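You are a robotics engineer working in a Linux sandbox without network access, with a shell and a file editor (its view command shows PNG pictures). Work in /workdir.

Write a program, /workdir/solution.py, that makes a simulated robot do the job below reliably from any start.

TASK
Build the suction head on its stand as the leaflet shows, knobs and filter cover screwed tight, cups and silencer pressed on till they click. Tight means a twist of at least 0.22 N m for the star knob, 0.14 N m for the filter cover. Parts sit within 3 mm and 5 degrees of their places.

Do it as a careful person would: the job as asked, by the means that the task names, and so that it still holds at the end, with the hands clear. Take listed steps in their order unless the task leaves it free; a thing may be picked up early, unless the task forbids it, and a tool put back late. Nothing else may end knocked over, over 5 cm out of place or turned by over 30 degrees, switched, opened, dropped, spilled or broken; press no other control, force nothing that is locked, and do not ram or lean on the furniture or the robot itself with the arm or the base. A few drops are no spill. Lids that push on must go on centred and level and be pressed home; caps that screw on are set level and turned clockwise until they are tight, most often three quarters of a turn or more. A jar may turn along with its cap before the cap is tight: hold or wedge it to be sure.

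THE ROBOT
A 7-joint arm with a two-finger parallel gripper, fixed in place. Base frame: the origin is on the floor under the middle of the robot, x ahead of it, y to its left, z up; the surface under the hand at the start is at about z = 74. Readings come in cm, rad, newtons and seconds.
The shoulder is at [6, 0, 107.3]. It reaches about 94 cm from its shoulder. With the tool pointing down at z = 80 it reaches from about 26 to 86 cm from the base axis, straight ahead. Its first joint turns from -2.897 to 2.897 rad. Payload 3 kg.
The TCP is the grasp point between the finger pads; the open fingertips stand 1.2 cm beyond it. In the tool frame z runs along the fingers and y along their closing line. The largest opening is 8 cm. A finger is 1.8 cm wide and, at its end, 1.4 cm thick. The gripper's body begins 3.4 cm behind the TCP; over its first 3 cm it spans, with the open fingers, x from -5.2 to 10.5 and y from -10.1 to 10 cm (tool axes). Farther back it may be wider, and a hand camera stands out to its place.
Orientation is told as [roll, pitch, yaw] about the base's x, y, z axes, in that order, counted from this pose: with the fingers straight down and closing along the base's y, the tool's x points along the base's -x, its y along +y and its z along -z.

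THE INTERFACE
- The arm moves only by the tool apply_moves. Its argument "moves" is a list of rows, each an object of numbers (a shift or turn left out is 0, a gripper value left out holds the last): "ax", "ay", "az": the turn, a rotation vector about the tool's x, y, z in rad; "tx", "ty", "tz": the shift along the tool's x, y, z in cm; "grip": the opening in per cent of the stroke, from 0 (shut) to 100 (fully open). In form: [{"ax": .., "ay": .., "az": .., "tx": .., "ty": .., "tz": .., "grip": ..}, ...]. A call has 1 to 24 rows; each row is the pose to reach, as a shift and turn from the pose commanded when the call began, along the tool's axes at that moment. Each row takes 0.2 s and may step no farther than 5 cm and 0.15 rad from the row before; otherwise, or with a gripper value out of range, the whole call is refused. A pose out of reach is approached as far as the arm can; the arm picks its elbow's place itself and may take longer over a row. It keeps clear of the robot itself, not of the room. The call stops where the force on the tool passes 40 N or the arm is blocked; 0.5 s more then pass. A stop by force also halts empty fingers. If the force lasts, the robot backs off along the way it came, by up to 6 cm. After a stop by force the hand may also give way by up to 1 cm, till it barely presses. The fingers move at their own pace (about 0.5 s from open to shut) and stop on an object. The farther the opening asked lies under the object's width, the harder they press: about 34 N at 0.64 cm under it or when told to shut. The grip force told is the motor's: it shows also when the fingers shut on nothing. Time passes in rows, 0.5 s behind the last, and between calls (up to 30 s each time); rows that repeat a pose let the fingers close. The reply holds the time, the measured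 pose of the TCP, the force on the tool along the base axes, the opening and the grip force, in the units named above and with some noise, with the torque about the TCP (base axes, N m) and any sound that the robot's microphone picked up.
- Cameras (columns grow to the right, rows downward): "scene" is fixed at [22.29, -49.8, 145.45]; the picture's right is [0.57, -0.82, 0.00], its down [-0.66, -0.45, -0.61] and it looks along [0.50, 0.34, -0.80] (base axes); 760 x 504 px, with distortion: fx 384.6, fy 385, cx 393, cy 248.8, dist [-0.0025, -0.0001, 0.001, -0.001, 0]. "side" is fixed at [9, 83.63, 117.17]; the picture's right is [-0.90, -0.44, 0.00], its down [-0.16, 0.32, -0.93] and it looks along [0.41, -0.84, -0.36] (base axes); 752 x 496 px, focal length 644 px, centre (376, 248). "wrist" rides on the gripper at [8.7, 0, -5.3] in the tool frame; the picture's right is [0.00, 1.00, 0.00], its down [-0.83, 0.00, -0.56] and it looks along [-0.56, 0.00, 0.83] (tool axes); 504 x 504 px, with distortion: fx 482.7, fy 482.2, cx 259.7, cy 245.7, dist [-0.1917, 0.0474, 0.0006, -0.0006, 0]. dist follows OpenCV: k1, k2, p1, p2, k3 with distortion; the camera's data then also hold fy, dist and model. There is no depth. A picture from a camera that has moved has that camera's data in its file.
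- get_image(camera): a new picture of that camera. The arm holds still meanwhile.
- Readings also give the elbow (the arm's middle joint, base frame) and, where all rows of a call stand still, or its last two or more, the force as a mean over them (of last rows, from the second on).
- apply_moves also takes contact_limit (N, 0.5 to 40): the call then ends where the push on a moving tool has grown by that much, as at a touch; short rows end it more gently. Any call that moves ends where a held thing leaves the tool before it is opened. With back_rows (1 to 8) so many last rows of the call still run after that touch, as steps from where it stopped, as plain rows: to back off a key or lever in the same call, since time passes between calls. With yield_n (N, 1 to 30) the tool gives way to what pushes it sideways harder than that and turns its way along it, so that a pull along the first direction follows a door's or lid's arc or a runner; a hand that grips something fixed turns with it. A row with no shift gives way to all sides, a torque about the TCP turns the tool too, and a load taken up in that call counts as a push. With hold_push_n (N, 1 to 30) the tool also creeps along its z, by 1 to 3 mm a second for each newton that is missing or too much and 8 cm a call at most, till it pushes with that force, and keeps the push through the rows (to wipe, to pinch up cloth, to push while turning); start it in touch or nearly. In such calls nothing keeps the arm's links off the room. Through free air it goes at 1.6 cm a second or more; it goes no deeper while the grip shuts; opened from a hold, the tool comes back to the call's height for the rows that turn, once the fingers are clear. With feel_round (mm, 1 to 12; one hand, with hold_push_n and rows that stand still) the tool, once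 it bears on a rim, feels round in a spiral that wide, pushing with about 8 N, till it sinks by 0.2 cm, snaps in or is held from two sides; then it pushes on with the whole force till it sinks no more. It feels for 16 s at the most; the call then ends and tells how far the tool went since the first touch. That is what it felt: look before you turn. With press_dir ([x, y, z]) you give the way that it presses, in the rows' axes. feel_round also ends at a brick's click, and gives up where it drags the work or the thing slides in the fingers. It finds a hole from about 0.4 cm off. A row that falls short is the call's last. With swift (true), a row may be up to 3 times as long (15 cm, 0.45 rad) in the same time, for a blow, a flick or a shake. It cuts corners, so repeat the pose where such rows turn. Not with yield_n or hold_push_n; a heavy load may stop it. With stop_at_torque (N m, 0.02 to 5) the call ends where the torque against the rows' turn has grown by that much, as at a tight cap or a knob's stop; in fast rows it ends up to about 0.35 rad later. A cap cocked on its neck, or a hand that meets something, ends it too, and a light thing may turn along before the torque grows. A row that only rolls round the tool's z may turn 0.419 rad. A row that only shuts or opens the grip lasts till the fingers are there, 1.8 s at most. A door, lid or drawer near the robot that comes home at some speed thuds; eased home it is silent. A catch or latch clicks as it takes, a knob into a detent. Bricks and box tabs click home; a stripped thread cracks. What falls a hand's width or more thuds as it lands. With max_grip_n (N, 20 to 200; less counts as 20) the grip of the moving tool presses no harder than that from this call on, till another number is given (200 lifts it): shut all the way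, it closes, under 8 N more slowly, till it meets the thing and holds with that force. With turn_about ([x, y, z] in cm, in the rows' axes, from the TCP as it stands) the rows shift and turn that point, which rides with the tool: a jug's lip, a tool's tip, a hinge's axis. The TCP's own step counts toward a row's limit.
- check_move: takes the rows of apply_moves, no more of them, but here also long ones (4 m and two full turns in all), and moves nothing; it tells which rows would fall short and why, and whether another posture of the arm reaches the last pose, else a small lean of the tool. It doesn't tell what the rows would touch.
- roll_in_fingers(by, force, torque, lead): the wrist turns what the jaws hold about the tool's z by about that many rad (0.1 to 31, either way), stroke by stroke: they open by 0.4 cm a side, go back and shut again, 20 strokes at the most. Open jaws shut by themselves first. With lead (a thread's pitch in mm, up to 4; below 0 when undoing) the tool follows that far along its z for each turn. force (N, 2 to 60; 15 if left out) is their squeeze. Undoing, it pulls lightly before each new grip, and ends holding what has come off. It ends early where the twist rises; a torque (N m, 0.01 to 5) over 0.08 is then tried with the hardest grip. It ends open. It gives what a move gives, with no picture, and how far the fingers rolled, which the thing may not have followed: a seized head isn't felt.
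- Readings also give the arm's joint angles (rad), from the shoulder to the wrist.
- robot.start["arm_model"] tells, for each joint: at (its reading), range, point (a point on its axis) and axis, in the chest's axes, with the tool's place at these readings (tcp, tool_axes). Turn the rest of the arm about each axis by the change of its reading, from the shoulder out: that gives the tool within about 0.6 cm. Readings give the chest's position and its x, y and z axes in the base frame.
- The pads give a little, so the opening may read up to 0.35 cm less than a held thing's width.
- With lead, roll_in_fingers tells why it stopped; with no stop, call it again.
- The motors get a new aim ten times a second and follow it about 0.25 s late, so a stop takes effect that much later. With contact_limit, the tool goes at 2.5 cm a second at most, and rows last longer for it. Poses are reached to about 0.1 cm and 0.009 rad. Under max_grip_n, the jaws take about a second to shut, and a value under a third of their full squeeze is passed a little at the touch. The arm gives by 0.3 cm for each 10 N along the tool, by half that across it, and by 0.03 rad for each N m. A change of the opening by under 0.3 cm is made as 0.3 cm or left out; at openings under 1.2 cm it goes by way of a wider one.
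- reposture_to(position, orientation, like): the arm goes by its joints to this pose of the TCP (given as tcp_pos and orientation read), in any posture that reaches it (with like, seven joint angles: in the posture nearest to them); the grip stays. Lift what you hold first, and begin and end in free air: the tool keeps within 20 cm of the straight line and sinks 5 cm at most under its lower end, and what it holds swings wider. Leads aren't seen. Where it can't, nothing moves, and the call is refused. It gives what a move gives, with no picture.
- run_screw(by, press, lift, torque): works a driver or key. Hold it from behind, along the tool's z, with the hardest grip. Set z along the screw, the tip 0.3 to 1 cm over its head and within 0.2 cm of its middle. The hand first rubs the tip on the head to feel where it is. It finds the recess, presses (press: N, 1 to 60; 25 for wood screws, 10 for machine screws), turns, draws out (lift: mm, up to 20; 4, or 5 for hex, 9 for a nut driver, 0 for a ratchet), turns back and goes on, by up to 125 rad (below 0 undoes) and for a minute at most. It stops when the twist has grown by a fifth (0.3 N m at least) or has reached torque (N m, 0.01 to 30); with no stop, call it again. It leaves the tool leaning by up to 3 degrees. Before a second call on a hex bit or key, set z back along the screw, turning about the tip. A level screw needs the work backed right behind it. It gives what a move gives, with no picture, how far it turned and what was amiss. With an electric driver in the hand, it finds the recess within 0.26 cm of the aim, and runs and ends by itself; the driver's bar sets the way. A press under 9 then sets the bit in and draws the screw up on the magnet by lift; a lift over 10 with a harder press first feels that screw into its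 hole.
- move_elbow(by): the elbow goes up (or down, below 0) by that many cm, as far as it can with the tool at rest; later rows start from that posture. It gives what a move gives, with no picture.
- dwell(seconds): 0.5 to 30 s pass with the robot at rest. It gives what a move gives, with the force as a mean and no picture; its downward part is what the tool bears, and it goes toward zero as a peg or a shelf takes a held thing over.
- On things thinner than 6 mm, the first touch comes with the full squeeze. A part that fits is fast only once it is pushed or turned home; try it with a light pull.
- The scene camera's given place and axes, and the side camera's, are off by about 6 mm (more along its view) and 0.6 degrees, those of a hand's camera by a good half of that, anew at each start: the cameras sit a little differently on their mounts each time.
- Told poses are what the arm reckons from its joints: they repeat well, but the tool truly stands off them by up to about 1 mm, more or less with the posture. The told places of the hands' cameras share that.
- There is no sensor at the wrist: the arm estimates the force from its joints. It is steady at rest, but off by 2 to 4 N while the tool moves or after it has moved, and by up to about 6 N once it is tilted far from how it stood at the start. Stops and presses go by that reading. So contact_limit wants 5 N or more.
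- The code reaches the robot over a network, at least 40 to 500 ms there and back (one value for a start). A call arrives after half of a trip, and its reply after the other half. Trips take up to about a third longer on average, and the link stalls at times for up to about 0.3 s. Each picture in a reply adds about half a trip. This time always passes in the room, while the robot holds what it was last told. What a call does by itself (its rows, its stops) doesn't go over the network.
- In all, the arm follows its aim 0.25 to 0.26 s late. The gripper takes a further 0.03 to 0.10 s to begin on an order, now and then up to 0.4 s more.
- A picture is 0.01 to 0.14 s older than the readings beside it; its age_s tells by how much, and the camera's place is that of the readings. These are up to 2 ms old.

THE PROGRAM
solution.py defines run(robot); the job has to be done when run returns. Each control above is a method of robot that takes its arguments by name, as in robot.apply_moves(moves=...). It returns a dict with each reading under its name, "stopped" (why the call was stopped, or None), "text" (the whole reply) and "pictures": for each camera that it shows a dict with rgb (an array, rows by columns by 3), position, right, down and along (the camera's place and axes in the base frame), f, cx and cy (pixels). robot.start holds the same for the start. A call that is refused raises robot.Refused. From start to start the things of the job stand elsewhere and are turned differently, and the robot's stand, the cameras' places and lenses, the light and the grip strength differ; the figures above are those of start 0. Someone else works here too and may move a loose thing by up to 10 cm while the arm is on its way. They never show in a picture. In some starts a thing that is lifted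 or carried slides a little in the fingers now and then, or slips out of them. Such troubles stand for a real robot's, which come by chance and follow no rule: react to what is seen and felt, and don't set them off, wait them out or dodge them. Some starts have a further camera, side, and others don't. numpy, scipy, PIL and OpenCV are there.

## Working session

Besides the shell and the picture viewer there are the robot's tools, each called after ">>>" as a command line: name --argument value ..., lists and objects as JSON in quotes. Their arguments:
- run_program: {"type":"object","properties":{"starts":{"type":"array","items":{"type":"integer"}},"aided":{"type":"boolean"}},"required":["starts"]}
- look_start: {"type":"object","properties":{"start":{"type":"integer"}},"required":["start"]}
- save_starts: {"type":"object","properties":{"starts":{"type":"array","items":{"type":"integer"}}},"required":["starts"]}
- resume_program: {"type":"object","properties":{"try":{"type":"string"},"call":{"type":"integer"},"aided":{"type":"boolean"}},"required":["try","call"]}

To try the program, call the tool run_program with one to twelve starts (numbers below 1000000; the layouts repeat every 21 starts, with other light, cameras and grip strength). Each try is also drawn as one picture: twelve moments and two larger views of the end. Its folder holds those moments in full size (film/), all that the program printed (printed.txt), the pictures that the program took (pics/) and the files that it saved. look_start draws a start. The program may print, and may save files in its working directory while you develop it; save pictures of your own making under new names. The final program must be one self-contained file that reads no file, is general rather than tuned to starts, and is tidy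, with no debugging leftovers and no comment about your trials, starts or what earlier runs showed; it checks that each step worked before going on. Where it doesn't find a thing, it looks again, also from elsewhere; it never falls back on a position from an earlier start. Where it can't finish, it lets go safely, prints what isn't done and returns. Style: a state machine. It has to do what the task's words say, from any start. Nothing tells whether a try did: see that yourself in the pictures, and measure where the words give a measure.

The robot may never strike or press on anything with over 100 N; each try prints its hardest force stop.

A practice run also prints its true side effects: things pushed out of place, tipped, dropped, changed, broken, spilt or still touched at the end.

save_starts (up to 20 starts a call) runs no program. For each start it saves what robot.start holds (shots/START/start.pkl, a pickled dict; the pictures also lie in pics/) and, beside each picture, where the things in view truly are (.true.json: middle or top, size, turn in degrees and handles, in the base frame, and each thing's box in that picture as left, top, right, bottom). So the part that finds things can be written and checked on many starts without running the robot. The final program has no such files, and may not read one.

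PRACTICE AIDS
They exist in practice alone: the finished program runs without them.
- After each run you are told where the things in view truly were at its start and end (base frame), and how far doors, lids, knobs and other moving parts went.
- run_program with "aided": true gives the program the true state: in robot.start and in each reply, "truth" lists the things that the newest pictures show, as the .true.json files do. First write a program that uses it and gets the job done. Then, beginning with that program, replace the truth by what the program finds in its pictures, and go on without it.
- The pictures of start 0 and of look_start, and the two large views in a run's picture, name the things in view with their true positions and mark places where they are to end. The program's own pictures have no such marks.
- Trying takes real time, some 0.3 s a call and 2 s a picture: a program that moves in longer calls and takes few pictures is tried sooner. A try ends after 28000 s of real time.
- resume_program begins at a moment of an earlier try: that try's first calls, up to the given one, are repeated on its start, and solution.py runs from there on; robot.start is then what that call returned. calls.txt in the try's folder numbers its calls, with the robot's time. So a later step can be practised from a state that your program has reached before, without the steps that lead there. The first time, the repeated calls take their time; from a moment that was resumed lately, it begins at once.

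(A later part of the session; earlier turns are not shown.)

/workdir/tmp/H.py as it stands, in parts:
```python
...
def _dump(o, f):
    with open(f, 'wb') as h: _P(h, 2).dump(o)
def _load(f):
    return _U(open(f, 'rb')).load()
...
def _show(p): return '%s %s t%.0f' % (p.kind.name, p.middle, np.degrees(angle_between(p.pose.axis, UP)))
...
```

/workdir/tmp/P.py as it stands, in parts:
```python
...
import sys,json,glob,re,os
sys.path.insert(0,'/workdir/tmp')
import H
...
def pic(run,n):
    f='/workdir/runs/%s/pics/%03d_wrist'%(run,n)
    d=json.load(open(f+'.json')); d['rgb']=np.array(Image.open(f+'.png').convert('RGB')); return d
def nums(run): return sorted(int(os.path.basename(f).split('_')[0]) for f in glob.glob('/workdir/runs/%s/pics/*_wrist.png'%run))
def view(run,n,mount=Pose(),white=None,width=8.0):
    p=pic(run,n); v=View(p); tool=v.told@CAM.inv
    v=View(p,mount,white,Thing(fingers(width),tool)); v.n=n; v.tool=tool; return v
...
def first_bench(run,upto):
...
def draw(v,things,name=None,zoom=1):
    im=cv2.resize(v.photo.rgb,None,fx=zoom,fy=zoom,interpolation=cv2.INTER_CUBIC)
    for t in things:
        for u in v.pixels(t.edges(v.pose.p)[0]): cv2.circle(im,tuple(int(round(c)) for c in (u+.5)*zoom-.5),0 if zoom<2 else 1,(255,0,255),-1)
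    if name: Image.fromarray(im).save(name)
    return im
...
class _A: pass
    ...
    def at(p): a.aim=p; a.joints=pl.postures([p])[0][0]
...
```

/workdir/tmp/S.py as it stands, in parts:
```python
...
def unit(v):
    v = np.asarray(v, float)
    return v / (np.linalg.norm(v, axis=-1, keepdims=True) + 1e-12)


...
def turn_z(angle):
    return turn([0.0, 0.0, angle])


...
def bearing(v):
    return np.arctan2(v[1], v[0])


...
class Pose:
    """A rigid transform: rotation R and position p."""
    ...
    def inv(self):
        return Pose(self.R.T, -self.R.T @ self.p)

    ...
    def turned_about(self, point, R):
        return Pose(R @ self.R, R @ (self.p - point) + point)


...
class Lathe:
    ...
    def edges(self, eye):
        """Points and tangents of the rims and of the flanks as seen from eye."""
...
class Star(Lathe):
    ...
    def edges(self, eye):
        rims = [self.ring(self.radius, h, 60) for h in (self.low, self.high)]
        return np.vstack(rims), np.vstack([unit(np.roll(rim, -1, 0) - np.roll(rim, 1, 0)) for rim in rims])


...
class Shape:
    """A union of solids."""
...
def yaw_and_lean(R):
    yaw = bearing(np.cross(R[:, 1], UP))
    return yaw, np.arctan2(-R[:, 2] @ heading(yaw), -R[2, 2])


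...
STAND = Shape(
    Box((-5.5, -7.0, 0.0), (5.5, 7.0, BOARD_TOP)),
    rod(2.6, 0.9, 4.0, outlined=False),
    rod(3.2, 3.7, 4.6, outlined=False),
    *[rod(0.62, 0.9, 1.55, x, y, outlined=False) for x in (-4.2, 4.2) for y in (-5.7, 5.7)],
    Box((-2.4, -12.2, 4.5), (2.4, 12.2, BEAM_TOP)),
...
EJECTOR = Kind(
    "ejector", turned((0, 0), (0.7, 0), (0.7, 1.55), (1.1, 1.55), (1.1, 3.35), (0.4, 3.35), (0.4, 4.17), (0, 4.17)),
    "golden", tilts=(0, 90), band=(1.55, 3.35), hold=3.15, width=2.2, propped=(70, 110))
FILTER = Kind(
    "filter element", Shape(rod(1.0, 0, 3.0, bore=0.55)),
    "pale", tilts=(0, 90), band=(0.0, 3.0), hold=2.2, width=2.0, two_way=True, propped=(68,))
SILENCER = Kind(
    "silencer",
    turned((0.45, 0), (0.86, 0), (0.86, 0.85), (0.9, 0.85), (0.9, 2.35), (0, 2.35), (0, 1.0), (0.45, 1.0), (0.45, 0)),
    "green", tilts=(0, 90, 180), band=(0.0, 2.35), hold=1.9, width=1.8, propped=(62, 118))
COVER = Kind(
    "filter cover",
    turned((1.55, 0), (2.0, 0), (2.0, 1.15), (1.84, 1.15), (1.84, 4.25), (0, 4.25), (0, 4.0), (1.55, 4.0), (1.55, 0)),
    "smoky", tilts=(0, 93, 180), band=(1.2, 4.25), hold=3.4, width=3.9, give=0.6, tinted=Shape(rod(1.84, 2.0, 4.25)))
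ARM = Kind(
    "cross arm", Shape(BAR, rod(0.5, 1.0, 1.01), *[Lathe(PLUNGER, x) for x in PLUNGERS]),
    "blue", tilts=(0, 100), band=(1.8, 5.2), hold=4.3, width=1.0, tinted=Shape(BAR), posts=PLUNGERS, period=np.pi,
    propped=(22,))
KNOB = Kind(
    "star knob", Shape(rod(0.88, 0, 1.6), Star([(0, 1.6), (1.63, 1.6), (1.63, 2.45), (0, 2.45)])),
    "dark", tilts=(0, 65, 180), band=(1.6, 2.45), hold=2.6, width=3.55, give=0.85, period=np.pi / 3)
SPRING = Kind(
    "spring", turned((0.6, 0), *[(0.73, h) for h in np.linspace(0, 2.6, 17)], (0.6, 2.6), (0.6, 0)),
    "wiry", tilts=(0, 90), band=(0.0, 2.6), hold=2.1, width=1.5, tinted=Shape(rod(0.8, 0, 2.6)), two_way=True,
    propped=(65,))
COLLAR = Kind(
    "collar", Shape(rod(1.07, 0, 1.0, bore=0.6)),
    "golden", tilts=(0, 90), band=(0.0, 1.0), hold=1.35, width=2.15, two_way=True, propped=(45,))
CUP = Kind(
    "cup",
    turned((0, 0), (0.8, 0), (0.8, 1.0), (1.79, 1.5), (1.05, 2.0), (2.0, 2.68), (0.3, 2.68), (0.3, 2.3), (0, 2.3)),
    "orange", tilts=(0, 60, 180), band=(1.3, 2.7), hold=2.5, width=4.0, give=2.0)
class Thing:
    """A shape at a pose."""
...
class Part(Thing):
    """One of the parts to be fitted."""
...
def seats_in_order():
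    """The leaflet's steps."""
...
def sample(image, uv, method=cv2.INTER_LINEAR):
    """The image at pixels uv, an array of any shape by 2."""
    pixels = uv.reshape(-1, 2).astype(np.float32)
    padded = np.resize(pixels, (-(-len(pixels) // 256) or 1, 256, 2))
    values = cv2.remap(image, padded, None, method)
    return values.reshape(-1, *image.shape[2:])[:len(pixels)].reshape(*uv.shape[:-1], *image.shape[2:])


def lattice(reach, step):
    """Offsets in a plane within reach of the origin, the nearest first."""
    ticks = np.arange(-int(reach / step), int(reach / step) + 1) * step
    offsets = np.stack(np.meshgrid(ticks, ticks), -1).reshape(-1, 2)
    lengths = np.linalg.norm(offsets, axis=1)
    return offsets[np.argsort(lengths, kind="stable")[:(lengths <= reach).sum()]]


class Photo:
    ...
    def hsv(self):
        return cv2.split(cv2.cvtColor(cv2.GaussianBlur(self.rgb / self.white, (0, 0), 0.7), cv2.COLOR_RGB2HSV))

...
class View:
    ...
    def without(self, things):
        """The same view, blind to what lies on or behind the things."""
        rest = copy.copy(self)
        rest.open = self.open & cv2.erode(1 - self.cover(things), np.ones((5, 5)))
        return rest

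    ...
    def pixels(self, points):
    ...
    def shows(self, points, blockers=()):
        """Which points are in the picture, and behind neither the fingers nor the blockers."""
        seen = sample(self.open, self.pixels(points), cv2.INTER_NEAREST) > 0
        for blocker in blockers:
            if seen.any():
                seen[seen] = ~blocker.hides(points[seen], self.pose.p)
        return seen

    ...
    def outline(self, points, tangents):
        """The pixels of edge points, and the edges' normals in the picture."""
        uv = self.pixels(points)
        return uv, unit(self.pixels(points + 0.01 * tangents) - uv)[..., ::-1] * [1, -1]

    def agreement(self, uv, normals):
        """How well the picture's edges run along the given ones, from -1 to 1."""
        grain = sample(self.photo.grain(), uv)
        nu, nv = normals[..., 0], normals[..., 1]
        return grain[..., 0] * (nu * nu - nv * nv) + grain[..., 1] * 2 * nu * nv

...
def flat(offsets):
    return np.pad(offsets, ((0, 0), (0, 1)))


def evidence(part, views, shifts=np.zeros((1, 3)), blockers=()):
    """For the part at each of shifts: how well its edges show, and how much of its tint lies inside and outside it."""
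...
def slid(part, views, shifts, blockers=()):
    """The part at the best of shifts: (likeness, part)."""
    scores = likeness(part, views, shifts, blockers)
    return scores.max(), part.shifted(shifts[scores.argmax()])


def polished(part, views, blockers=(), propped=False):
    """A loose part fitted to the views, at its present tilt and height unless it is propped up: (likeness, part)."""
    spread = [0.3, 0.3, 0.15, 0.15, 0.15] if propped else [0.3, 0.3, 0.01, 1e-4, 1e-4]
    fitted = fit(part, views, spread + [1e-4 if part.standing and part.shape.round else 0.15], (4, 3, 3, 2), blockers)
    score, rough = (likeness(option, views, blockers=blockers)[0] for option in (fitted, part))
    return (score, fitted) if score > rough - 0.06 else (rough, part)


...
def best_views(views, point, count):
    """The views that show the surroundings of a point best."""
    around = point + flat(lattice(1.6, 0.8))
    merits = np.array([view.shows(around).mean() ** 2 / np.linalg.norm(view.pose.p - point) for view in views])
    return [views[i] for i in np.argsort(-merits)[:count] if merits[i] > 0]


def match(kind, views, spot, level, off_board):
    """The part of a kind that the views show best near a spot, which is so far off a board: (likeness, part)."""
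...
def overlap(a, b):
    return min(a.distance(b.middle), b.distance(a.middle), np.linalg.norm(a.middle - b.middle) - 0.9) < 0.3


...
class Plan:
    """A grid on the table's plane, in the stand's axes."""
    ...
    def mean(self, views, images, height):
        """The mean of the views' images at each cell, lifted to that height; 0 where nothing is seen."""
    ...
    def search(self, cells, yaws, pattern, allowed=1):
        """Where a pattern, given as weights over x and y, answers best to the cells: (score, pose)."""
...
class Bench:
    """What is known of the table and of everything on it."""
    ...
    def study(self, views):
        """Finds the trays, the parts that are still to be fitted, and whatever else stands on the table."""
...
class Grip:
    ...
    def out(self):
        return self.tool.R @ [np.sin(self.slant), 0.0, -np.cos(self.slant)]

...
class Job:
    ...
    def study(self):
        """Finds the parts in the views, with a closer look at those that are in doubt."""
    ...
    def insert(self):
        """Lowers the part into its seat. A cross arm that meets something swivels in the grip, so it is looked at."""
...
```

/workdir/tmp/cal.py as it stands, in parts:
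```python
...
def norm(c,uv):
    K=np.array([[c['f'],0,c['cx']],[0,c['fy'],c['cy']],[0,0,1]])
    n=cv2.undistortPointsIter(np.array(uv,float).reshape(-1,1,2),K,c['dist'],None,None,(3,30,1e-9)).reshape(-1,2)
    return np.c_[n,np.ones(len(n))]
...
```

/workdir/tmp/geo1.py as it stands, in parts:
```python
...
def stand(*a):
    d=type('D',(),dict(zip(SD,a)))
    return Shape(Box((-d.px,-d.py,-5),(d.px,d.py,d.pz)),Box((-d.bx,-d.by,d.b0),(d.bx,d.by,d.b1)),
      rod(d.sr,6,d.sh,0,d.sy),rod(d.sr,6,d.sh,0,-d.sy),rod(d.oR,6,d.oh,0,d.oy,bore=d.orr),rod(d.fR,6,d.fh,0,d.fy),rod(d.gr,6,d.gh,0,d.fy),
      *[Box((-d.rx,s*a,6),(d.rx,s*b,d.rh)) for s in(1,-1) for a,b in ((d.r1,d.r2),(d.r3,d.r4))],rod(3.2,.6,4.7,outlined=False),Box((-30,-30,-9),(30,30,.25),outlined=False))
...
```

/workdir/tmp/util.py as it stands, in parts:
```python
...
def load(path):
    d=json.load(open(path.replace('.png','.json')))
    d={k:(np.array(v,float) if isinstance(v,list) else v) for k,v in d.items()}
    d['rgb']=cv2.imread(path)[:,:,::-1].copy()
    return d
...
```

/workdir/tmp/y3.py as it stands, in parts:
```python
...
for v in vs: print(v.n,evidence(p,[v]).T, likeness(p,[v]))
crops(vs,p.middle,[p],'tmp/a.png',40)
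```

```bash
cd /workdir; cat >> tmp/P.py <<'E'
import pickle
def all_runs():
    seen={}
    for d in sorted(glob.glob('/workdir/runs/*_start*')):
        run=os.path.basename(d); s=int(run.split('start')[1]); ns=nums(run)
        if len(ns)<26 or run<'015' or not os.path.exists(d+'/pics/002_scene.png') and not os.path.exists(d+'/pics/001_scene.png'): continue
        z=[json.load(open('%s/pics/%03d_wrist.json'%(d,n)))['position'][2] for n in ns[:25]]
        if sum(x>109 for x in z[1:21])>=17: seen[s]=run
    return seen
def first_groups(run):
    ns=[n for n in nums(run) if n>0]; gaps=np.diff(ns); cut=[i+1 for i,g in enumerate(gaps) if g>5]
    return ns[:cut[0]],ns[cut[0]:cut[1]-1] if len(cut)>1 else []
def scene(run):
    f='/workdir/data/s_%s.pk'%run; a,c=first_groups(run)
    if not os.path.exists(f):
        b,views,mount,white=first_bench(run,a[-1]); H._dump((b.stand,b.table,b.leaflet,mount,white),f)
    b=Bench.__new__(Bench); b.stand,b.table,b.leaflet,mount,white=H._load(f)
    b.seats=seats_in_order(); b.level=b.stand.pose.p[2]; b.plan=Plan(b.stand.pose); b.trays,b.loose,b.doubts,b.clutter=[],[],[],np.zeros((0,3))
    return b,[view(run,n,mount,white) for n in a[1:]],[view(run,n,mount,white) for n in c]
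KINDS={k.name:k for k in (ARM, CUP, SILENCER, EJECTOR, COLLAR, COVER, KNOB, FILTER, SPRING)}
def layout(s):
    loose=pickle.load(open('/workdir/data/c%d.pkl'%(s%21 or 21),'rb'))[-1]
    return [Part(KINDS[n],Pose(R,p)) for n,R,p in loose]
E
cat > tmp/y5.py <<'E'
import sys,time; sys.path.insert(0,'/workdir/tmp')
from P import *
runs=list(all_runs().items())[int(sys.argv[1])::2]; out={}
got=[]
f=Bench.candidates
def g(self,kind,*a):
    r=f(self,kind,*a); got.extend(r); return r
Bench.candidates=g
for s,run in runs:
    try: b,views,close=scene(run)
    except Exception as e: print(run,repr(e)); continue
    got.clear(); b.study(views+close); out[s]=(run,list(got),b.loose,b.doubts)
    print(run,len(views),len(close),len(b.loose),len(layout(s)),flush=True)
H._dump(out,'/workdir/tmp/y5_%s_%s.pk'%(sys.argv[2],sys.argv[1]))
E
(timeout 570 python3 tmp/y5.py 0 a > tmp/o1 2>&1 & timeout 570 python3 tmp/y5.py 1 a > tmp/o2 2>&1; wait); cat tmp/o1 tmp/o2 | tr '\n' ';'
```

```text
015_start0 23 2 20 20;017_start1 23 8 20 20;017_start15 23 6 20 20;018_start5 23 4 20 20;024_start10 23 8 20 19;020_start11 23 2 20 19;019_start20 23 12 20 20;019_start8 23 8 20 20;021_start16 23 4 20 20;021_start6 23 4 20 20;024_start19 23 2 20 20;026_start27 23 10 20 20;026_start32 23 4 19 19;026_start36 23 12 20 20;027_start42 23 2 20 20;027_start46 23 6 20 20;027_start49 23 4 20 20;027_start58 23 6 20 20;028_start100 23 6 20 20;015_start12 23 6 20 20;024_start13 23 6 20 20;019_start4 23 8 20 20;024_start9 23 2 20 20;018_start7 23 4 20 20;021_start18 23 8 20 20;021_start3 23 4 20 20;024_start14 23 12 20 19;021_start2 23 6 20 20;024_start17 23 6 20 19;026_start22 23 8 20 20;026_start29 23 14 20 20;026_start35 23 10 20 19;026_start41 23 16 20 20;027_start45 23 4 20 20;027_start47 23 4 20 20;027_start54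 23 2 20 20;027_start60 23 4 20 20;028_start101 23 8 20 19;
```

```bash
cd /workdir; cat > tmp/y5.py <<'E'
import sys,time; sys.path.insert(0,'/workdir/tmp')
from P import *
R=all_runs(); want=list(map(int,sys.argv[3:])) or list(R)
runs=[(s,R[s]) for s in want][int(sys.argv[1])::2]
got=[]
f=Bench.candidates
def g(self,kind,*a):
    r=f(self,kind,*a); got.extend(r); return r
Bench.candidates=g
os.makedirs('/workdir/tmp/y5_'+sys.argv[2],exist_ok=True)
for s,run in runs:
    b,views,close=scene(run); t=time.process_time()
    got.clear(); b.study(views+close); H._dump((run,list(got),b.loose,b.doubts,time.process_time()-t),'/workdir/tmp/y5_%s/%d.pk'%(sys.argv[2],s))
E
nohup python3 tmp/y5.py 0 a > tmp/o1 2>&1 &
cd /workdir; nohup python3 tmp/y5.py 1 a > tmp/o2 2>&1 &
sleep 560; ls /workdir/tmp/y5_a | wc -l
```

```text
42
```

```bash
cd /workdir; sleep 45; ls tmp/y5_a | wc -l; cat > tmp/y6.py <<'E'
import sys; sys.path.insert(0,'/workdir/tmp')
from P import *
D={int(os.path.basename(f)[:-3]):H._load(f) for f in glob.glob('/workdir/tmp/y5_%s/*.pk'%sys.argv[1])}
T='/workdir/data/layouts.pk'
if not os.path.exists(T):
    L={}
    for l in range(21):
        pool=layout(l)+[p for s in D if s%21==l for p in D[s][2]]; keep=[]
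        n=lambda p:sum(q.kind is p.kind and np.linalg.norm(q.middle-p.middle)<.5 for q in pool)
        want=[s.kind for s in seats_in_order()]
        for p in sorted(pool,key=n,reverse=True):
            if p.kind in want and not any(np.linalg.norm(q.middle-p.middle)<1 for q in keep): keep.append(p); want.remove(p.kind)
        L[l]=keep; print(l,len(keep),[(H._show(p),n(p)) for p in keep if n(p)<2])
    H._dump(L,T)
L=H._load(T); tr=collections.defaultdict(list); fa=collections.defaultdict(list); wrong=[]
for s,(run,got,loose,doubts,t) in sorted(D.items()):
    lay=L[s%21]
    same=lambda p,q:p.kind is q.kind and np.linalg.norm(p.middle-q.middle)<.6
    for q in lay:
        c=[(sc,p) for sc,p in got if same(p,q)]; sc,p=max(c,key=first) if c else (0,q)
        tr[q.kind.name,'stand' if q.standing else 'lying'].append((round(sc,2),s))
        if not any(same(p,q) and abs(p.tilt-q.tilt)<.3 for p in loose): wrong.append((s,'missed',H._show(q),round(sc,2)))
    for p in loose:
        if not any(same(p,q) for q in lay): wrong.append((s,'phantom',H._show(p)))
    for sc,p in got:
        if not any(overlap(p,q) for q in lay): fa[p.kind.name,'stand' if p.standing else 'lying'].append((round(sc,2),s))
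F=lambda l:' '.join('%.2f/%d'%x for x in l)
for k in sorted(set(tr)|set(fa)): print('%-20s'%' '.join(k),'n=%d med %.2f'%(len(tr[k]),np.median([x[0] for x in tr[k]] or [0])),'low:',F(sorted(tr[k])[:5]),' || false:',F(sorted(fa[k])[::-1][:5]))
for w in wrong: print(*w)
print('cpu',np.mean([d[4] for d in D.values()]),'doubts',np.mean([len(d[3]) for d in D.values()]))
E
python3 tmp/y6.py a
```

```text
42
0 20 []
1 20 []
2 20 []
3 20 []
4 20 []
5 20 []
6 20 []
7 20 []
8 20 []
9 20 []
10 20 [('spring [64.97 46.84 74.73] t90', np.int64(1))]
11 20 [('spring [59.87 26.36 76.3 ] t0', np.int64(1))]
12 20 []
13 20 []
14 20 []
15 20 []
16 20 []
17 20 []
18 20 []
19 20 []
20 20 []
collar lying         n=9 med 0.78 low: 0.76/104 0.78/20 0.78/29 0.78/35 0.78/41  || false: 
collar stand         n=159 med 0.88 low: 0.68/9 0.69/3 0.69/45 0.70/20 0.71/42  || false: 
cross arm lying      n=0 med 0.00 low:   || false: 0.31/36 0.19/27 0.19/4 0.19/1 0.18/58
cross arm stand      n=84 med 0.83 low: 0.72/29 0.74/14 0.75/12 0.75/35 0.77/0  || false: 0.19/100 0.18/102 0.18/60 0.18/46 0.18/32
cup lying            n=9 med 0.80 low: 0.66/101 0.78/104 0.79/16 0.79/41 0.80/58  || false: 0.57/17 0.56/54 0.55/12 0.41/101 0.39/9
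cup stand            n=159 med 0.90 low: 0.84/9 0.84/29 0.85/27 0.85/29 0.85/102  || false: 
ejector lying        n=7 med 0.76 low: 0.70/104 0.74/41 0.75/46 0.76/20 0.77/4  || false: 0.25/13
ejector stand        n=35 med 0.89 low: 0.84/12 0.84/42 0.85/18 0.85/36 0.86/16  || false: 
filter cover lying   n=0 med 0.00 low:   || false: 0.24/10 0.21/10 0.20/100 0.20/10 0.19/101
filter cover stand   n=42 med 0.70 low: 0.61/1 0.61/36 0.64/11 0.65/12 0.65/20  || false: 0.10/32 0.09/100 0.09/17 0.09/17 0.08/101
filter element lying n=2 med 0.68 low: 0.67/47 0.68/5  || false: 0.57/22 0.50/14 0.43/103 0.37/19 0.34/102
filter element stand n=40 med 0.65 low: 0.58/104 0.59/29 0.61/32 0.62/8 0.62/11  || false: 0.17/0 0.15/47 0.14/10 0.12/14 0.11/32
silencer lying       n=28 med 0.77 low: 0.71/27 0.72/12 0.72/29 0.73/13 0.74/7  || false: 
silencer stand       n=14 med 0.88 low: 0.85/16 0.86/104 0.87/5 0.87/32 0.87/41  || false: 
spring lying         n=11 med 0.47 low: 0.00/104 0.40/102 0.44/41 0.45/3 0.45/10  || false: 0.39/2 0.36/36 0.36/16 0.36/14 0.35/104
spring stand         n=157 med 0.69 low: 0.00/32 0.43/17 0.53/29 0.56/27 0.56/36  || false: 0.48/103 0.35/58 0.31/36 0.27/16 0.27/10
star knob lying      n=0 med 0.00 low:   || false: 0.37/19 0.31/103 0.29/101 0.29/10 0.28/8
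star knob stand      n=84 med 0.78 low: 0.63/103 0.64/47 0.66/27 0.67/19 0.68/5  || false: 0.28/22 0.27/18 0.26/9 0.26/9 0.25/102
32 missed spring [59.87 26.36 76.3 ] t0 0
104 missed spring [63.53 13.25 74.64] t90 0
cpu 21.09826885607143 doubts 2.4047619047619047
```

```bash
cd /workdir; cat > tmp/y7.py <<'E'
import sys; sys.path.insert(0,'/workdir/tmp')
from P import *
D={int(os.path.basename(f)[:-3]):H._load(f) for f in glob.glob('/workdir/tmp/y5_%s/*.pk'%sys.argv[1])}
L=H._load('/workdir/data/layouts.pk'); items=[]
kind=KINDS[sys.argv[2]]
for s,(run,got,*_) in D.items():
    items+=[(sc,s,p) for sc,p in got if p.kind is kind and not any(overlap(p,q) for q in L[s%21])]
items=sorted(items,key=first,reverse=True)[:int(sys.argv[3])]
for s,xyz in eval(sys.argv[4]) if len(sys.argv)>4 else []: items.append((0,s,min(L[s%21],key=lambda q:np.linalg.norm(q.middle-xyz))))
tiles=[]
for sc,s,p in items:
    b,views,close=scene(D[s][0]); around=[v.without([Thing(Shape(*STAND.solids[1:]), b.stand.pose)]) for v in views+close]
    row=[]
    for i,v in enumerate(best_views(around,p.middle,3)):
        im=draw(v,[p] if i==2 else [],None,2); im=((im/255.)**.75*255).astype(np.uint8); row.append(cv2.getRectSubPix(im,(128,128),tuple((v.pixels(p.middle)+.5)*2)))
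    t=np.hstack(row+[row[0]*0]*(3-len(row))); cv2.putText(t,'%d %.2f t%d %s'%(s,sc,np.degrees(p.tilt),b.stand.pose.inv(p.middle).round(0)),(2,12),0,.45,(255,255,0),1); tiles.append(t)
tiles+=[tiles[0]*0]*(-len(tiles)%4)
Image.fromarray(np.vstack([np.hstack(tiles[i:i+4]) for i in range(0,len(tiles),4)])).save('tmp/a.png')
E
python3 tmp/y7.py a spring 24 "[(32,[59.87,26.36,76.3]),(104,[63.53,13.25,74.64]),(10,[64.97,46.84,74.73]),(103,[48.2,42.4,76.3])]"
```

```text
(no output)
```

View /workdir/tmp/a.png

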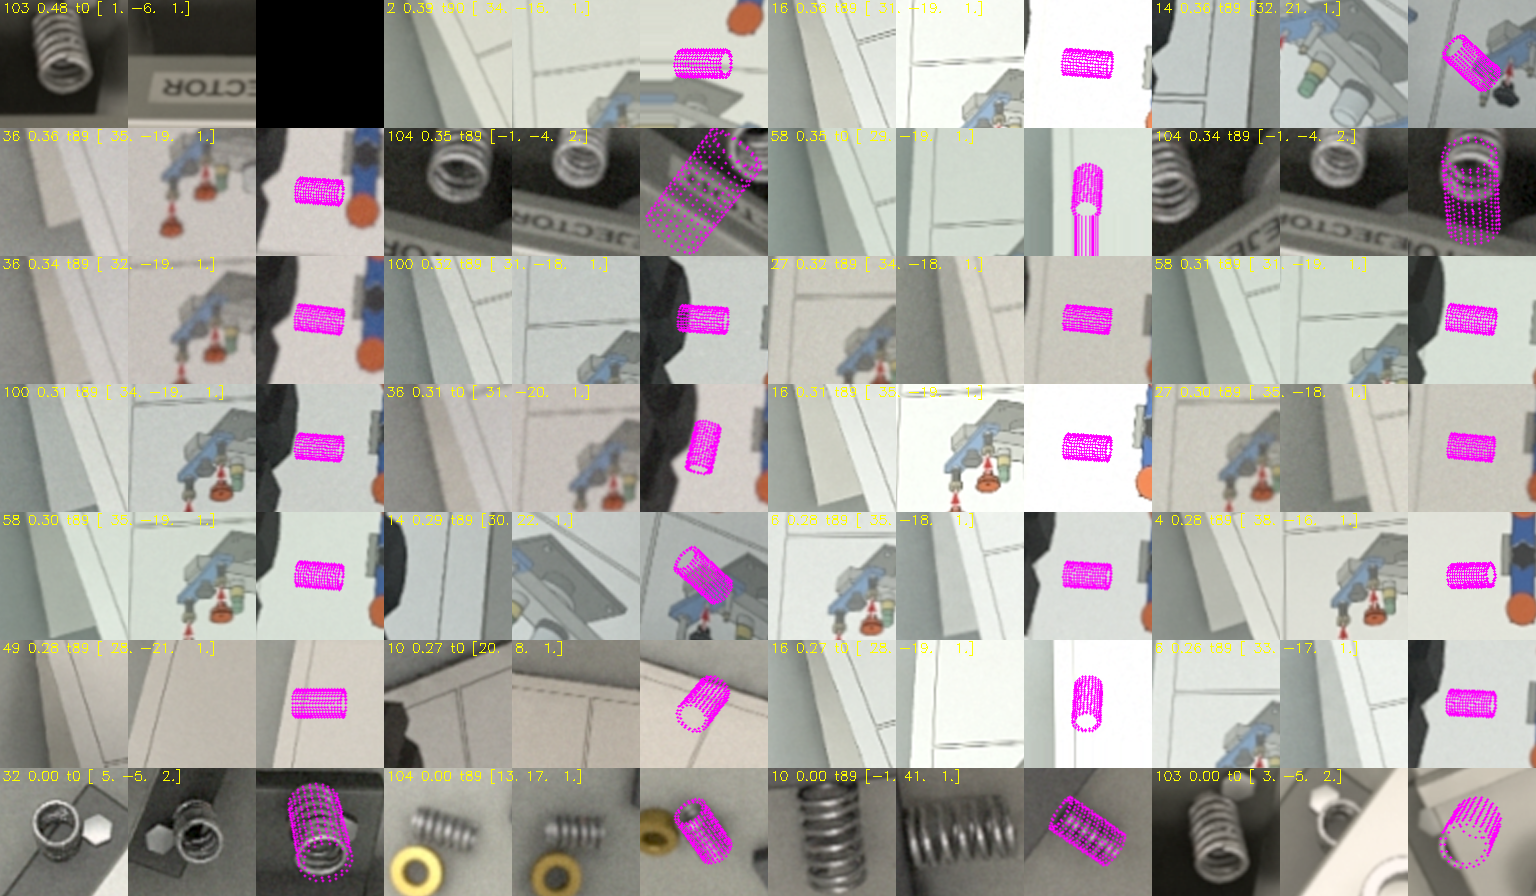

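```bash
cd /workdir; python3 - <<'E'
import glob,re,collections
R=collections.defaultdict(list)
for f in sorted(glob.glob('runs/02[1-7]_*/log.txt')):
    run=f.split('/')[1].replace('_start','/'); state=''; L=open(f).read().split('\n')
    for i,l in enumerate(L):
        m=re.match(r'\s*\d+\s+[\d.]+ ([A-Z_]+) ',l)
        if m: state=m[1]
        m=re.search(r'relocated ([\d.]+) ([a-z ]+) \[.*?\] t(\d+)',l)
        if m: R['rel',state,m[2],'lying' if 20<int(m[3])<160 else ''].append((float(m[1]),run))
        m=re.search(r'in_hand ([\d.-]+) ([a-z ]+) foot',l)
        if m: R['hand','',m[2],''].append((float(m[1]),run))
        m=re.search(r'seen_at ([a-z ]+) ([\d.]+) ([\d.]+)',l)
        if m and state in('RELEASE','INSPECT'): R['seen',state,m[1],''].append((float(m[3]),run))
for k in sorted(R):
    v=sorted(R[k]); print(' '.join(k).ljust(36),'n=%d med %.2f'%(len(v),v[len(v)//2][0]),' '.join('%.2f@%s'%x for x in v[:5]))
E
```

```text
hand  collar                         n=83 med 0.77 0.68@024/13 0.68@026/32 0.69@024/17 0.69@026/35 0.70@021/14
hand  cross arm                      n=88 med 0.59 0.42@027/58 0.46@027/58 0.47@021/18 0.49@026/22 0.49@026/22
hand  cup                            n=77 med 0.48 0.34@026/35 0.38@021/2 0.40@021/16 0.40@021/2 0.41@023/6
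hand  ejector                        n=26 med 0.74 0.63@026/32 0.66@025/14 0.67@026/41 0.71@024/13 0.71@027/46
hand  filter cover                   n=26 med 0.56 0.28@027/45 0.40@027/58 0.43@027/58 0.48@026/41 0.51@027/42
hand  filter element                 n=25 med 0.49 0.31@021/14 0.33@027/42 0.35@024/13 0.35@026/41 0.36@024/9
hand  silencer                       n=22 med 0.70 0.59@026/41 0.61@026/32 0.62@021/18 0.62@024/13 0.65@024/10
hand  spring                         n=88 med 0.57 0.45@026/36 0.47@021/14 0.47@024/13 0.48@026/27 0.49@026/27
hand  star knob                      n=42 med 0.66 0.46@027/49 0.55@026/36 0.55@026/41 0.57@021/14 0.57@024/13
rel APPROACH collar                  n=136 med 0.85 0.61@025/14 0.68@024/17 0.70@024/14 0.71@024/10 0.72@021/14
rel APPROACH collar lying            n=9 med 0.86 0.79@024/14 0.81@026/41 0.83@024/14 0.85@026/35 0.86@021/14
rel APPROACH cross arm               n=53 med 0.76 0.70@021/3 0.70@026/41 0.71@026/32 0.71@026/32 0.71@026/41
rel APPROACH cup                     n=120 med 0.86 0.82@027/58 0.83@021/2 0.83@021/3 0.83@024/10 0.83@024/13
rel APPROACH cup lying               n=6 med 0.84 0.70@021/2 0.80@023/6 0.84@021/2 0.84@026/41 0.90@027/58
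rel APPROACH ejector                 n=27 med 0.88 0.84@021/18 0.85@024/10 0.85@026/36 0.86@024/13 0.87@021/6
rel APPROACH ejector lying           n=13 med 0.83 0.78@027/46 0.80@026/41 0.81@021/14 0.82@024/14 0.83@024/14
rel APPROACH filter cover            n=29 med 0.61 0.49@026/36 0.57@026/27 0.58@021/18 0.58@026/27 0.58@026/41
rel APPROACH filter element          n=29 med 0.74 0.59@026/41 0.64@024/10 0.64@024/9 0.66@024/13 0.67@026/29
rel APPROACH silencer                n=30 med 0.87 0.83@026/36 0.85@021/16 0.85@021/18 0.85@024/17 0.85@026/41
rel APPROACH silencer lying          n=37 med 0.85 0.72@024/13 0.74@026/27 0.76@027/54 0.77@021/3 0.78@021/6
rel APPROACH spring                  n=115 med 0.74 0.00@021/18 0.51@024/14 0.53@026/36 0.59@021/3 0.59@024/13
rel APPROACH spring lying            n=17 med 0.58 0.42@021/14 0.43@024/14 0.44@026/35 0.45@021/18 0.47@027/60
rel APPROACH star knob               n=52 med 0.72 0.60@026/32 0.62@024/19 0.63@026/41 0.65@024/17 0.65@027/58
rel PARK collar                      n=51 med 0.86 0.33@024/10 0.79@027/49 0.83@024/19 0.84@021/14 0.84@021/14
rel PARK cross arm                   n=8 med 0.79 0.71@026/41 0.75@021/3 0.77@021/18 0.78@027/49 0.79@026/22
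rel PARK cup                         n=45 med 0.89 0.83@021/2 0.83@024/17 0.84@026/41 0.85@021/2 0.86@023/6
rel PARK cup lying                   n=2 med 0.75 0.72@023/6 0.75@021/2
rel PARK ejector                     n=7 med 0.85 0.82@024/14 0.83@025/14 0.83@026/41 0.85@026/35 0.89@024/17
rel PARK ejector lying               n=5 med 0.83 0.82@021/14 0.82@027/46 0.83@024/14 0.84@025/14 0.84@026/35
rel PARK filter cover                n=3 med 0.62 0.61@021/6 0.62@021/2 0.64@026/27
rel PARK filter element              n=3 med 0.71 0.63@024/10 0.71@021/14 0.78@024/9
rel PARK silencer                    n=22 med 0.89 0.82@024/13 0.87@024/13 0.87@024/9 0.87@026/41 0.88@021/18
rel PARK silencer lying              n=18 med 0.86 0.76@026/27 0.79@021/6 0.80@027/54 0.84@021/18 0.84@021/3
rel PARK spring                      n=35 med 0.71 0.61@021/3 0.64@024/14 0.66@021/2 0.66@024/9 0.67@021/3
rel PARK spring lying                n=6 med 0.51 0.45@021/14 0.45@021/18 0.50@026/35 0.51@026/41 0.53@024/14
rel PARK star knob                   n=9 med 0.74 0.71@021/18 0.73@021/16 0.73@021/2 0.73@026/27 0.74@027/58
rel RELEASE cross arm                n=43 med 0.75 0.69@024/14 0.69@024/9 0.69@026/27 0.70@021/16 0.71@026/22
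seen INSPECT cup                     n=72 med 0.87 0.83@021/18 0.83@026/35 0.83@026/41 0.84@021/2 0.84@021/3
seen INSPECT filter cover            n=18 med 0.68 0.66@021/16 0.66@021/2 0.66@024/10 0.67@021/3 0.67@026/29
seen INSPECT silencer                n=18 med 0.87 0.84@021/18 0.85@026/27 0.85@026/41 0.86@021/3 0.86@023/6
seen INSPECT star knob               n=36 med 0.74 0.64@026/35 0.66@024/17 0.68@026/29 0.69@024/13 0.70@021/2
seen RELEASE collar                  n=83 med 0.75 0.68@026/32 0.69@024/13 0.69@024/17 0.70@024/13 0.70@026/32
seen RELEASE cross arm               n=43 med 0.74 0.68@026/22 0.68@026/27 0.69@021/16 0.69@024/9 0.71@021/6
seen RELEASE cup                     n=76 med 0.83 0.43@024/19 0.55@026/35 0.78@021/14 0.78@021/18 0.79@026/27
seen RELEASE ejector                 n=26 med 0.75 0.71@021/18 0.71@026/32 0.72@021/3 0.73@026/29 0.73@026/36
seen RELEASE filter cover            n=25 med 0.65 0.54@021/14 0.55@026/36 0.59@024/17 0.61@024/14 0.62@027/49
seen RELEASE filter element          n=25 med 0.78 0.68@024/9 0.72@021/2 0.72@027/54 0.73@026/22 0.74@024/10
seen RELEASE silencer                n=22 med 0.88 0.84@024/9 0.84@026/32 0.86@024/10 0.86@024/13 0.86@024/14
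seen RELEASE spring                  n=84 med 0.72 0.58@021/18 0.60@024/10 0.60@024/17 0.60@026/32 0.61@021/18
seen RELEASE star knob               n=42 med 0.73 0.62@024/17 0.63@021/14 0.64@024/14 0.64@026/32 0.64@026/36
```

```bash
cd /workdir; cat > tmp/y8.py <<'E'
import sys; sys.path.insert(0,'/workdir/tmp')
from P import *
D={int(os.path.basename(f)[:-3]):H._load(f) for f in glob.glob('/workdir/tmp/y5_a/*.pk')}
L=H._load('/workdir/data/layouts.pk')
def stripes(part,v,pitch,hand=1):
    eye=part.pose.inv(v.pose.p); a=bearing(eye)+np.linspace(-.8,.8,9)[:,None]; h=np.arange(0.25,2.4,0.05)[None]
    P=part.pose(np.stack(np.broadcast_arrays(.67*np.cos(a),.67*np.sin(a),h),-1)); 
    I=np.sqrt(sample(v.photo.hsv()[2],v.pixels(P))); I=I-I.mean(1,keepdims=True)
    A=(I*np.exp(-1j*(2*np.pi*h/pitch-hand*a))).mean()
    return A*2**.5/(I.std()+.005)
for s in sorted(D):
    for q in L[s%21]:
        if q.kind is SPRING and not q.standing:
            b,views,close=scene(D[s][0]); around=[v.without([Thing(Shape(*STAND.solids[1:]), b.stand.pose)]) for v in views+close]
            vs=best_views(around,q.middle,4); sc,p=max((polished(slid(q.at(q.pose.turned_about(q.middle,turn_z(a))),vs,flat(lattice(.4,.08)))[1],vs) for a in np.arange(0,np.pi,.15)),key=first)
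            print(s,'%.2f'%sc,p.middle,'yaw %.2f vs %.2f'%(bearing(p.pose.axis)%np.pi,bearing(q.pose.axis)%np.pi))
            ps=np.arange(.3,.5,.01)
            for v in vs:
                pts,t=p.edges(v.pose.p); m=v.shows(pts); uv,n=v.outline(pts[m],t[m]); ag=v.agreement(uv,n); w=np.linalg.norm(np.cross(t[m],unit(pts[m]-v.pose.p)),axis=1)
                c=[[abs(stripes(p,v,x,hd)) for x in ps] for hd in (1,-1)]; z=stripes(p,v,.39)
                print('    d%.0f seen %.2f V0 %.2f V1 %.2f V2 %.2f V3 %.2f tint %s | pitch %.2f coh %.2f left %.2f | %.2f phase %.1f'%(np.linalg.norm(v.pose.p-p.middle),m.mean(),ag.mean(),ag@w/w.sum(),ag@w**3/(w**3).sum(),ag[w>.8].mean(),evidence(p,[v])[1:,0],ps[np.argmax(c[0])],max(c[0]),max(c[1]),abs(z),np.angle(z)))
E
python3 tmp/y8.py
```

```text
3 0.47 [41.26 34.76 74.68] yaw 0.94 vs 0.94
    d22 seen 1.00 V0 0.46 V1 0.56 V2 0.68 V3 0.75 tint [0.61 0.08] | pitch 0.41 coh 0.71 left 0.65 | 0.62 phase 2.6
    d22 seen 1.00 V0 0.44 V1 0.57 V2 0.72 V3 0.80 tint [0.49 0.12] | pitch 0.41 coh 0.79 left 0.58 | 0.70 phase 2.9
    d28 seen 1.00 V0 0.49 V1 0.52 V2 0.58 V3 0.63 tint [0.77 0.25] | pitch 0.41 coh 0.75 left 0.53 | 0.66 phase 2.3
    d31 seen 1.00 V0 0.33 V1 0.50 V2 0.63 V3 0.71 tint [0.63 0.06] | pitch 0.41 coh 0.75 left 0.70 | 0.67 phase -2.5
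10 0.47 [64.96 46.84 74.72] yaw 1.59 vs 1.58
    d23 seen 1.00 V0 0.50 V1 0.53 V2 0.57 V3 0.59 tint [0.78 0.08] | pitch 0.41 coh 0.68 left 0.55 | 0.62 phase 1.8
    d23 seen 1.00 V0 0.49 V1 0.66 V2 0.72 V3 0.74 tint [0.72 0.02] | pitch 0.40 coh 0.67 left 0.59 | 0.65 phase 0.9
    d40 seen 1.00 V0 0.41 V1 0.43 V2 0.47 V3 0.48 tint [0.83 0.03] | pitch 0.42 coh 0.65 left 0.49 | 0.52 phase 1.2
    d41 seen 1.00 V0 0.26 V1 0.31 V2 0.38 V3 0.40 tint [0.85 0.13] | pitch 0.41 coh 0.61 left 0.43 | 0.57 phase 1.0
14 0.50 [29.53 43.68 74.73] yaw 0.00 vs 0.00
    d22 seen 1.00 V0 0.43 V1 0.57 V2 0.66 V3 0.71 tint [0.79 0.  ] | pitch 0.40 coh 0.66 left 0.51 | 0.65 phase 0.9
    d22 seen 1.00 V0 0.61 V1 0.66 V2 0.75 V3 0.83 tint [0.72 0.1 ] | pitch 0.41 coh 0.71 left 0.57 | 0.63 phase -0.1
    d40 seen 1.00 V0 0.25 V1 0.35 V2 0.48 V3 0.54 tint [0.81 0.06] | pitch 0.41 coh 0.60 left 0.55 | 0.56 phase 0.8
    d42 seen 1.00 V0 0.41 V1 0.47 V2 0.57 V3 0.64 tint [0.73 0.  ] | pitch 0.41 coh 0.67 left 0.45 | 0.63 phase 1.7
18 0.51 [56.75 34.52 74.59] yaw 2.32 vs 2.23
    d31 seen 0.96 V0 0.43 V1 0.51 V2 0.61 V3 0.72 tint [0.53 0.01] | pitch 0.40 coh 0.65 left 0.64 | 0.62 phase -2.3
    d43 seen 0.99 V0 0.45 V1 0.48 V2 0.53 V3 0.61 tint [0.84 0.18] | pitch 0.41 coh 0.61 left 0.58 | 0.54 phase 0.8
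    d33 seen 0.66 V0 0.40 V1 0.45 V2 0.50 V3 0.47 tint [0.87 0.1 ] | pitch 0.41 coh 0.64 left 0.62 | 0.56 phase -2.3
    d39 seen 0.78 V0 0.47 V1 0.54 V2 0.57 V3 0.57 tint [0.77 0.22] | pitch 0.41 coh 0.74 left 0.66 | 0.67 phase 1.9
20 0.50 [63.54 13.27 74.64] yaw 1.61 vs 1.60
    d22 seen 1.00 V0 0.43 V1 0.53 V2 0.64 V3 0.72 tint [0.7 0. ] | pitch 0.42 coh 0.72 left 0.55 | 0.59 phase 1.9
    d22 seen 1.00 V0 0.48 V1 0.56 V2 0.67 V3 0.76 tint [0.72 0.  ] | pitch 0.42 coh 0.74 left 0.51 | 0.58 phase -2.0
    d41 seen 1.00 V0 0.38 V1 0.48 V2 0.60 V3 0.66 tint [0.87 0.05] | pitch 0.41 coh 0.74 left 0.48 | 0.67 phase 2.0
    d41 seen 1.00 V0 0.43 V1 0.52 V2 0.60 V3 0.61 tint [0.78 0.02] | pitch 0.41 coh 0.74 left 0.51 | 0.65 phase -3.0
35 0.53 [29.53 43.69 74.73] yaw 0.00 vs 0.00
    d22 seen 1.00 V0 0.44 V1 0.57 V2 0.66 V3 0.69 tint [0.72 0.  ] | pitch 0.40 coh 0.64 left 0.49 | 0.63 phase 0.6
    d22 seen 1.00 V0 0.57 V1 0.62 V2 0.71 V3 0.81 tint [0.69 0.1 ] | pitch 0.41 coh 0.72 left 0.60 | 0.65 phase -0.6
    d40 seen 1.00 V0 0.42 V1 0.53 V2 0.63 V3 0.65 tint [0.84 0.01] | pitch 0.40 coh 0.65 left 0.63 | 0.63 phase -0.2
    d42 seen 1.00 V0 0.43 V1 0.50 V2 0.62 V3 0.69 tint [0.74 0.  ] | pitch 0.41 coh 0.63 left 0.36 | 0.57 phase 1.2
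41 0.47 [63.47 13.17 74.64] yaw 1.59 vs 1.60
    d22 seen 1.00 V0 0.43 V1 0.52 V2 0.61 V3 0.65 tint [0.69 0.  ] | pitch 0.42 coh 0.75 left 0.49 | 0.59 phase 2.4
    d22 seen 1.00 V0 0.50 V1 0.57 V2 0.68 V3 0.75 tint [0.74 0.  ] | pitch 0.41 coh 0.82 left 0.52 | 0.70 phase -2.5
    d40 seen 1.00 V0 0.31 V1 0.39 V2 0.49 V3 0.54 tint [0.82 0.05] | pitch 0.41 coh 0.77 left 0.45 | 0.70 phase 2.3
    d41 seen 1.00 V0 0.37 V1 0.44 V2 0.49 V3 0.51 tint [0.61 0.01] | pitch 0.41 coh 0.74 left 0.52 | 0.64 phase -2.9
45 0.50 [41.42 34.68 74.68] yaw 0.94 vs 0.94
    d22 seen 1.00 V0 0.49 V1 0.61 V2 0.72 V3 0.79 tint [0.73 0.12] | pitch 0.41 coh 0.76 left 0.52 | 0.66 phase 3.1
    d22 seen 1.00 V0 0.49 V1 0.60 V2 0.73 V3 0.83 tint [0.72 0.07] | pitch 0.41 coh 0.75 left 0.65 | 0.65 phase 2.6
    d28 seen 1.00 V0 0.50 V1 0.54 V2 0.62 V3 0.71 tint [0.83 0.25] | pitch 0.41 coh 0.74 left 0.63 | 0.65 phase 2.3
    d30 seen 1.00 V0 0.34 V1 0.49 V2 0.63 V3 0.70 tint [0.65 0.05] | pitch 0.41 coh 0.74 left 0.62 | 0.64 phase -1.8
60 0.54 [56.69 34.58 74.59] yaw 2.25 vs 2.23
    d32 seen 0.96 V0 0.51 V1 0.60 V2 0.70 V3 0.76 tint [0.61 0.01] | pitch 0.41 coh 0.65 left 0.55 | 0.60 phase -2.5
    d43 seen 0.92 V0 0.50 V1 0.56 V2 0.65 V3 0.76 tint [0.81 0.18] | pitch 0.42 coh 0.66 left 0.59 | 0.53 phase 0.5
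    d33 seen 0.64 V0 0.45 V1 0.53 V2 0.61 V3 0.63 tint [0.87 0.08] | pitch 0.41 coh 0.64 left 0.49 | 0.58 phase 2.7
    d39 seen 0.74 V0 0.54 V1 0.65 V2 0.69 V3 0.71 tint [0.82 0.15] | pitch 0.41 coh 0.81 left 0.54 | 0.70 phase 1.6
102 0.41 [56.6  34.59 74.6 ] yaw 2.23 vs 2.23
    d32 seen 0.96 V0 0.40 V1 0.46 V2 0.54 V3 0.62 tint [0.64 0.04] | pitch 0.41 coh 0.64 left 0.49 | 0.60 phase -2.0
    d33 seen 0.56 V0 0.35 V1 0.43 V2 0.47 V3 0.49 tint [0.83 0.16] | pitch 0.40 coh 0.44 left 0.39 | 0.41 phase 2.5
    d34 seen 0.57 V0 0.35 V1 0.40 V2 0.42 V3 0.44 tint [0.84 0.18] | pitch 0.41 coh 0.46 left 0.38 | 0.40 phase -3.0
    d43 seen 0.78 V0 0.35 V1 0.34 V2 0.32 V3 0.29 tint [0.81 0.22] | pitch 0.43 coh 0.44 left 0.50 | 0.30 phase 0.6
104 0.25 [63.54 13.26 74.64] yaw 1.61 vs 1.60
    d42 seen 1.00 V0 0.17 V1 0.19 V2 0.23 V3 0.22 tint [0.74 0.09] | pitch 0.41 coh 0.71 left 0.46 | 0.66 phase 1.4
    d42 seen 1.00 V0 0.22 V1 0.27 V2 0.33 V3 0.35 tint [0.45 0.01] | pitch 0.41 coh 0.74 left 0.54 | 0.62 phase 3.1
    d45 seen 1.00 V0 0.23 V1 0.19 V2 0.11 V3 0.02 tint [0.72 0.02] | pitch 0.44 coh 0.30 left 0.27 | 0.22 phase -2.3
    d46 seen 1.00 V0 0.12 V1 0.13 V2 0.15 V3 0.14 tint [0.54 0.02] | pitch 0.41 coh 0.58 left 0.47 | 0.53 phase 1.8
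```

```bash
cd /workdir; python3 - <<'E'
import sys; sys.path.insert(0,'/workdir/tmp')
from P import *
a=pic('028_start103',111)['rgb']; print(a[245,228:292:4].tolist()); print(a[214:280:4,259].tolist())
run='028_start101'; out=[]
for n in nums(run):
    v=json.load(open('runs/%s/pics/%03d_wrist.json'%(run,n)))
    if v['position'][2]<109: 
        w=view(run,n); out.append('%d %s %s'%(n,w.tool.p.round(0),np.round(yaw_and_lean(w.tool.R),1)))
    elif out and out[-1]!='S': out.append('S')
t=' | '.join(out).split('S')
for x in t[1:5]: print(' | '.join(x.split('|')[-5:]),'\n')
E
```

```text
[[189, 165, 127], [255, 243, 213], [254, 242, 213], [249, 228, 192], [98, 79, 55], [91, 82, 69], [95, 88, 76], [96, 89, 78], [94, 87, 77], [91, 84, 73], [88, 80, 69], [92, 80, 67], [141, 118, 72], [255, 243, 203], [255, 242, 200], [253, 240, 196]]
[[192, 170, 116], [254, 242, 183], [255, 243, 196], [230, 212, 183], [81, 65, 47], [75, 66, 54], [83, 75, 65], [89, 82, 72], [97, 90, 79], [97, 91, 79], [99, 91, 80], [101, 91, 78], [125, 107, 62], [254, 241, 168], [254, 242, 163], [252, 238, 158], [100, 88, 68]]
 127 [65.  0. 84.] [ 0. -0.]  |  130 [35. 39. 84.] [ 0.1 -0.3]  |  144 [60. -9. 84.] [ 0.  -0.3]  |  148 [38. 44. 82.] [2.6 0.6]  |   

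 227 [41.  4. 89.] [0.9 0.1]  |  231 [37. 77. 87.] [ 0.3 -0.3]  |  233 [46. 73. 87.] [ 1.9 -0.3]  |  236 [38. 42. 82.] [3.1 0.6]  |   

 310 [41.  4. 89.] [0.9 0.1]  |  313 [37. 77. 87.] [ 0.3 -0.3]  |  315 [46. 73. 87.] [ 1.9 -0.3]  |  318 [38. 44. 82.] [2.7 0.6]  |   

 1110 [56.  9. 84.] [ 1.  -0.4]  |  1112 [58. 11. 84.] [-0.3 -0. ]  |  1122 [53. 41. 93.] [ 0.7 -0. ]  |  1131 [52. 41. 93.] [ 0.7 -0. ]  |   
```

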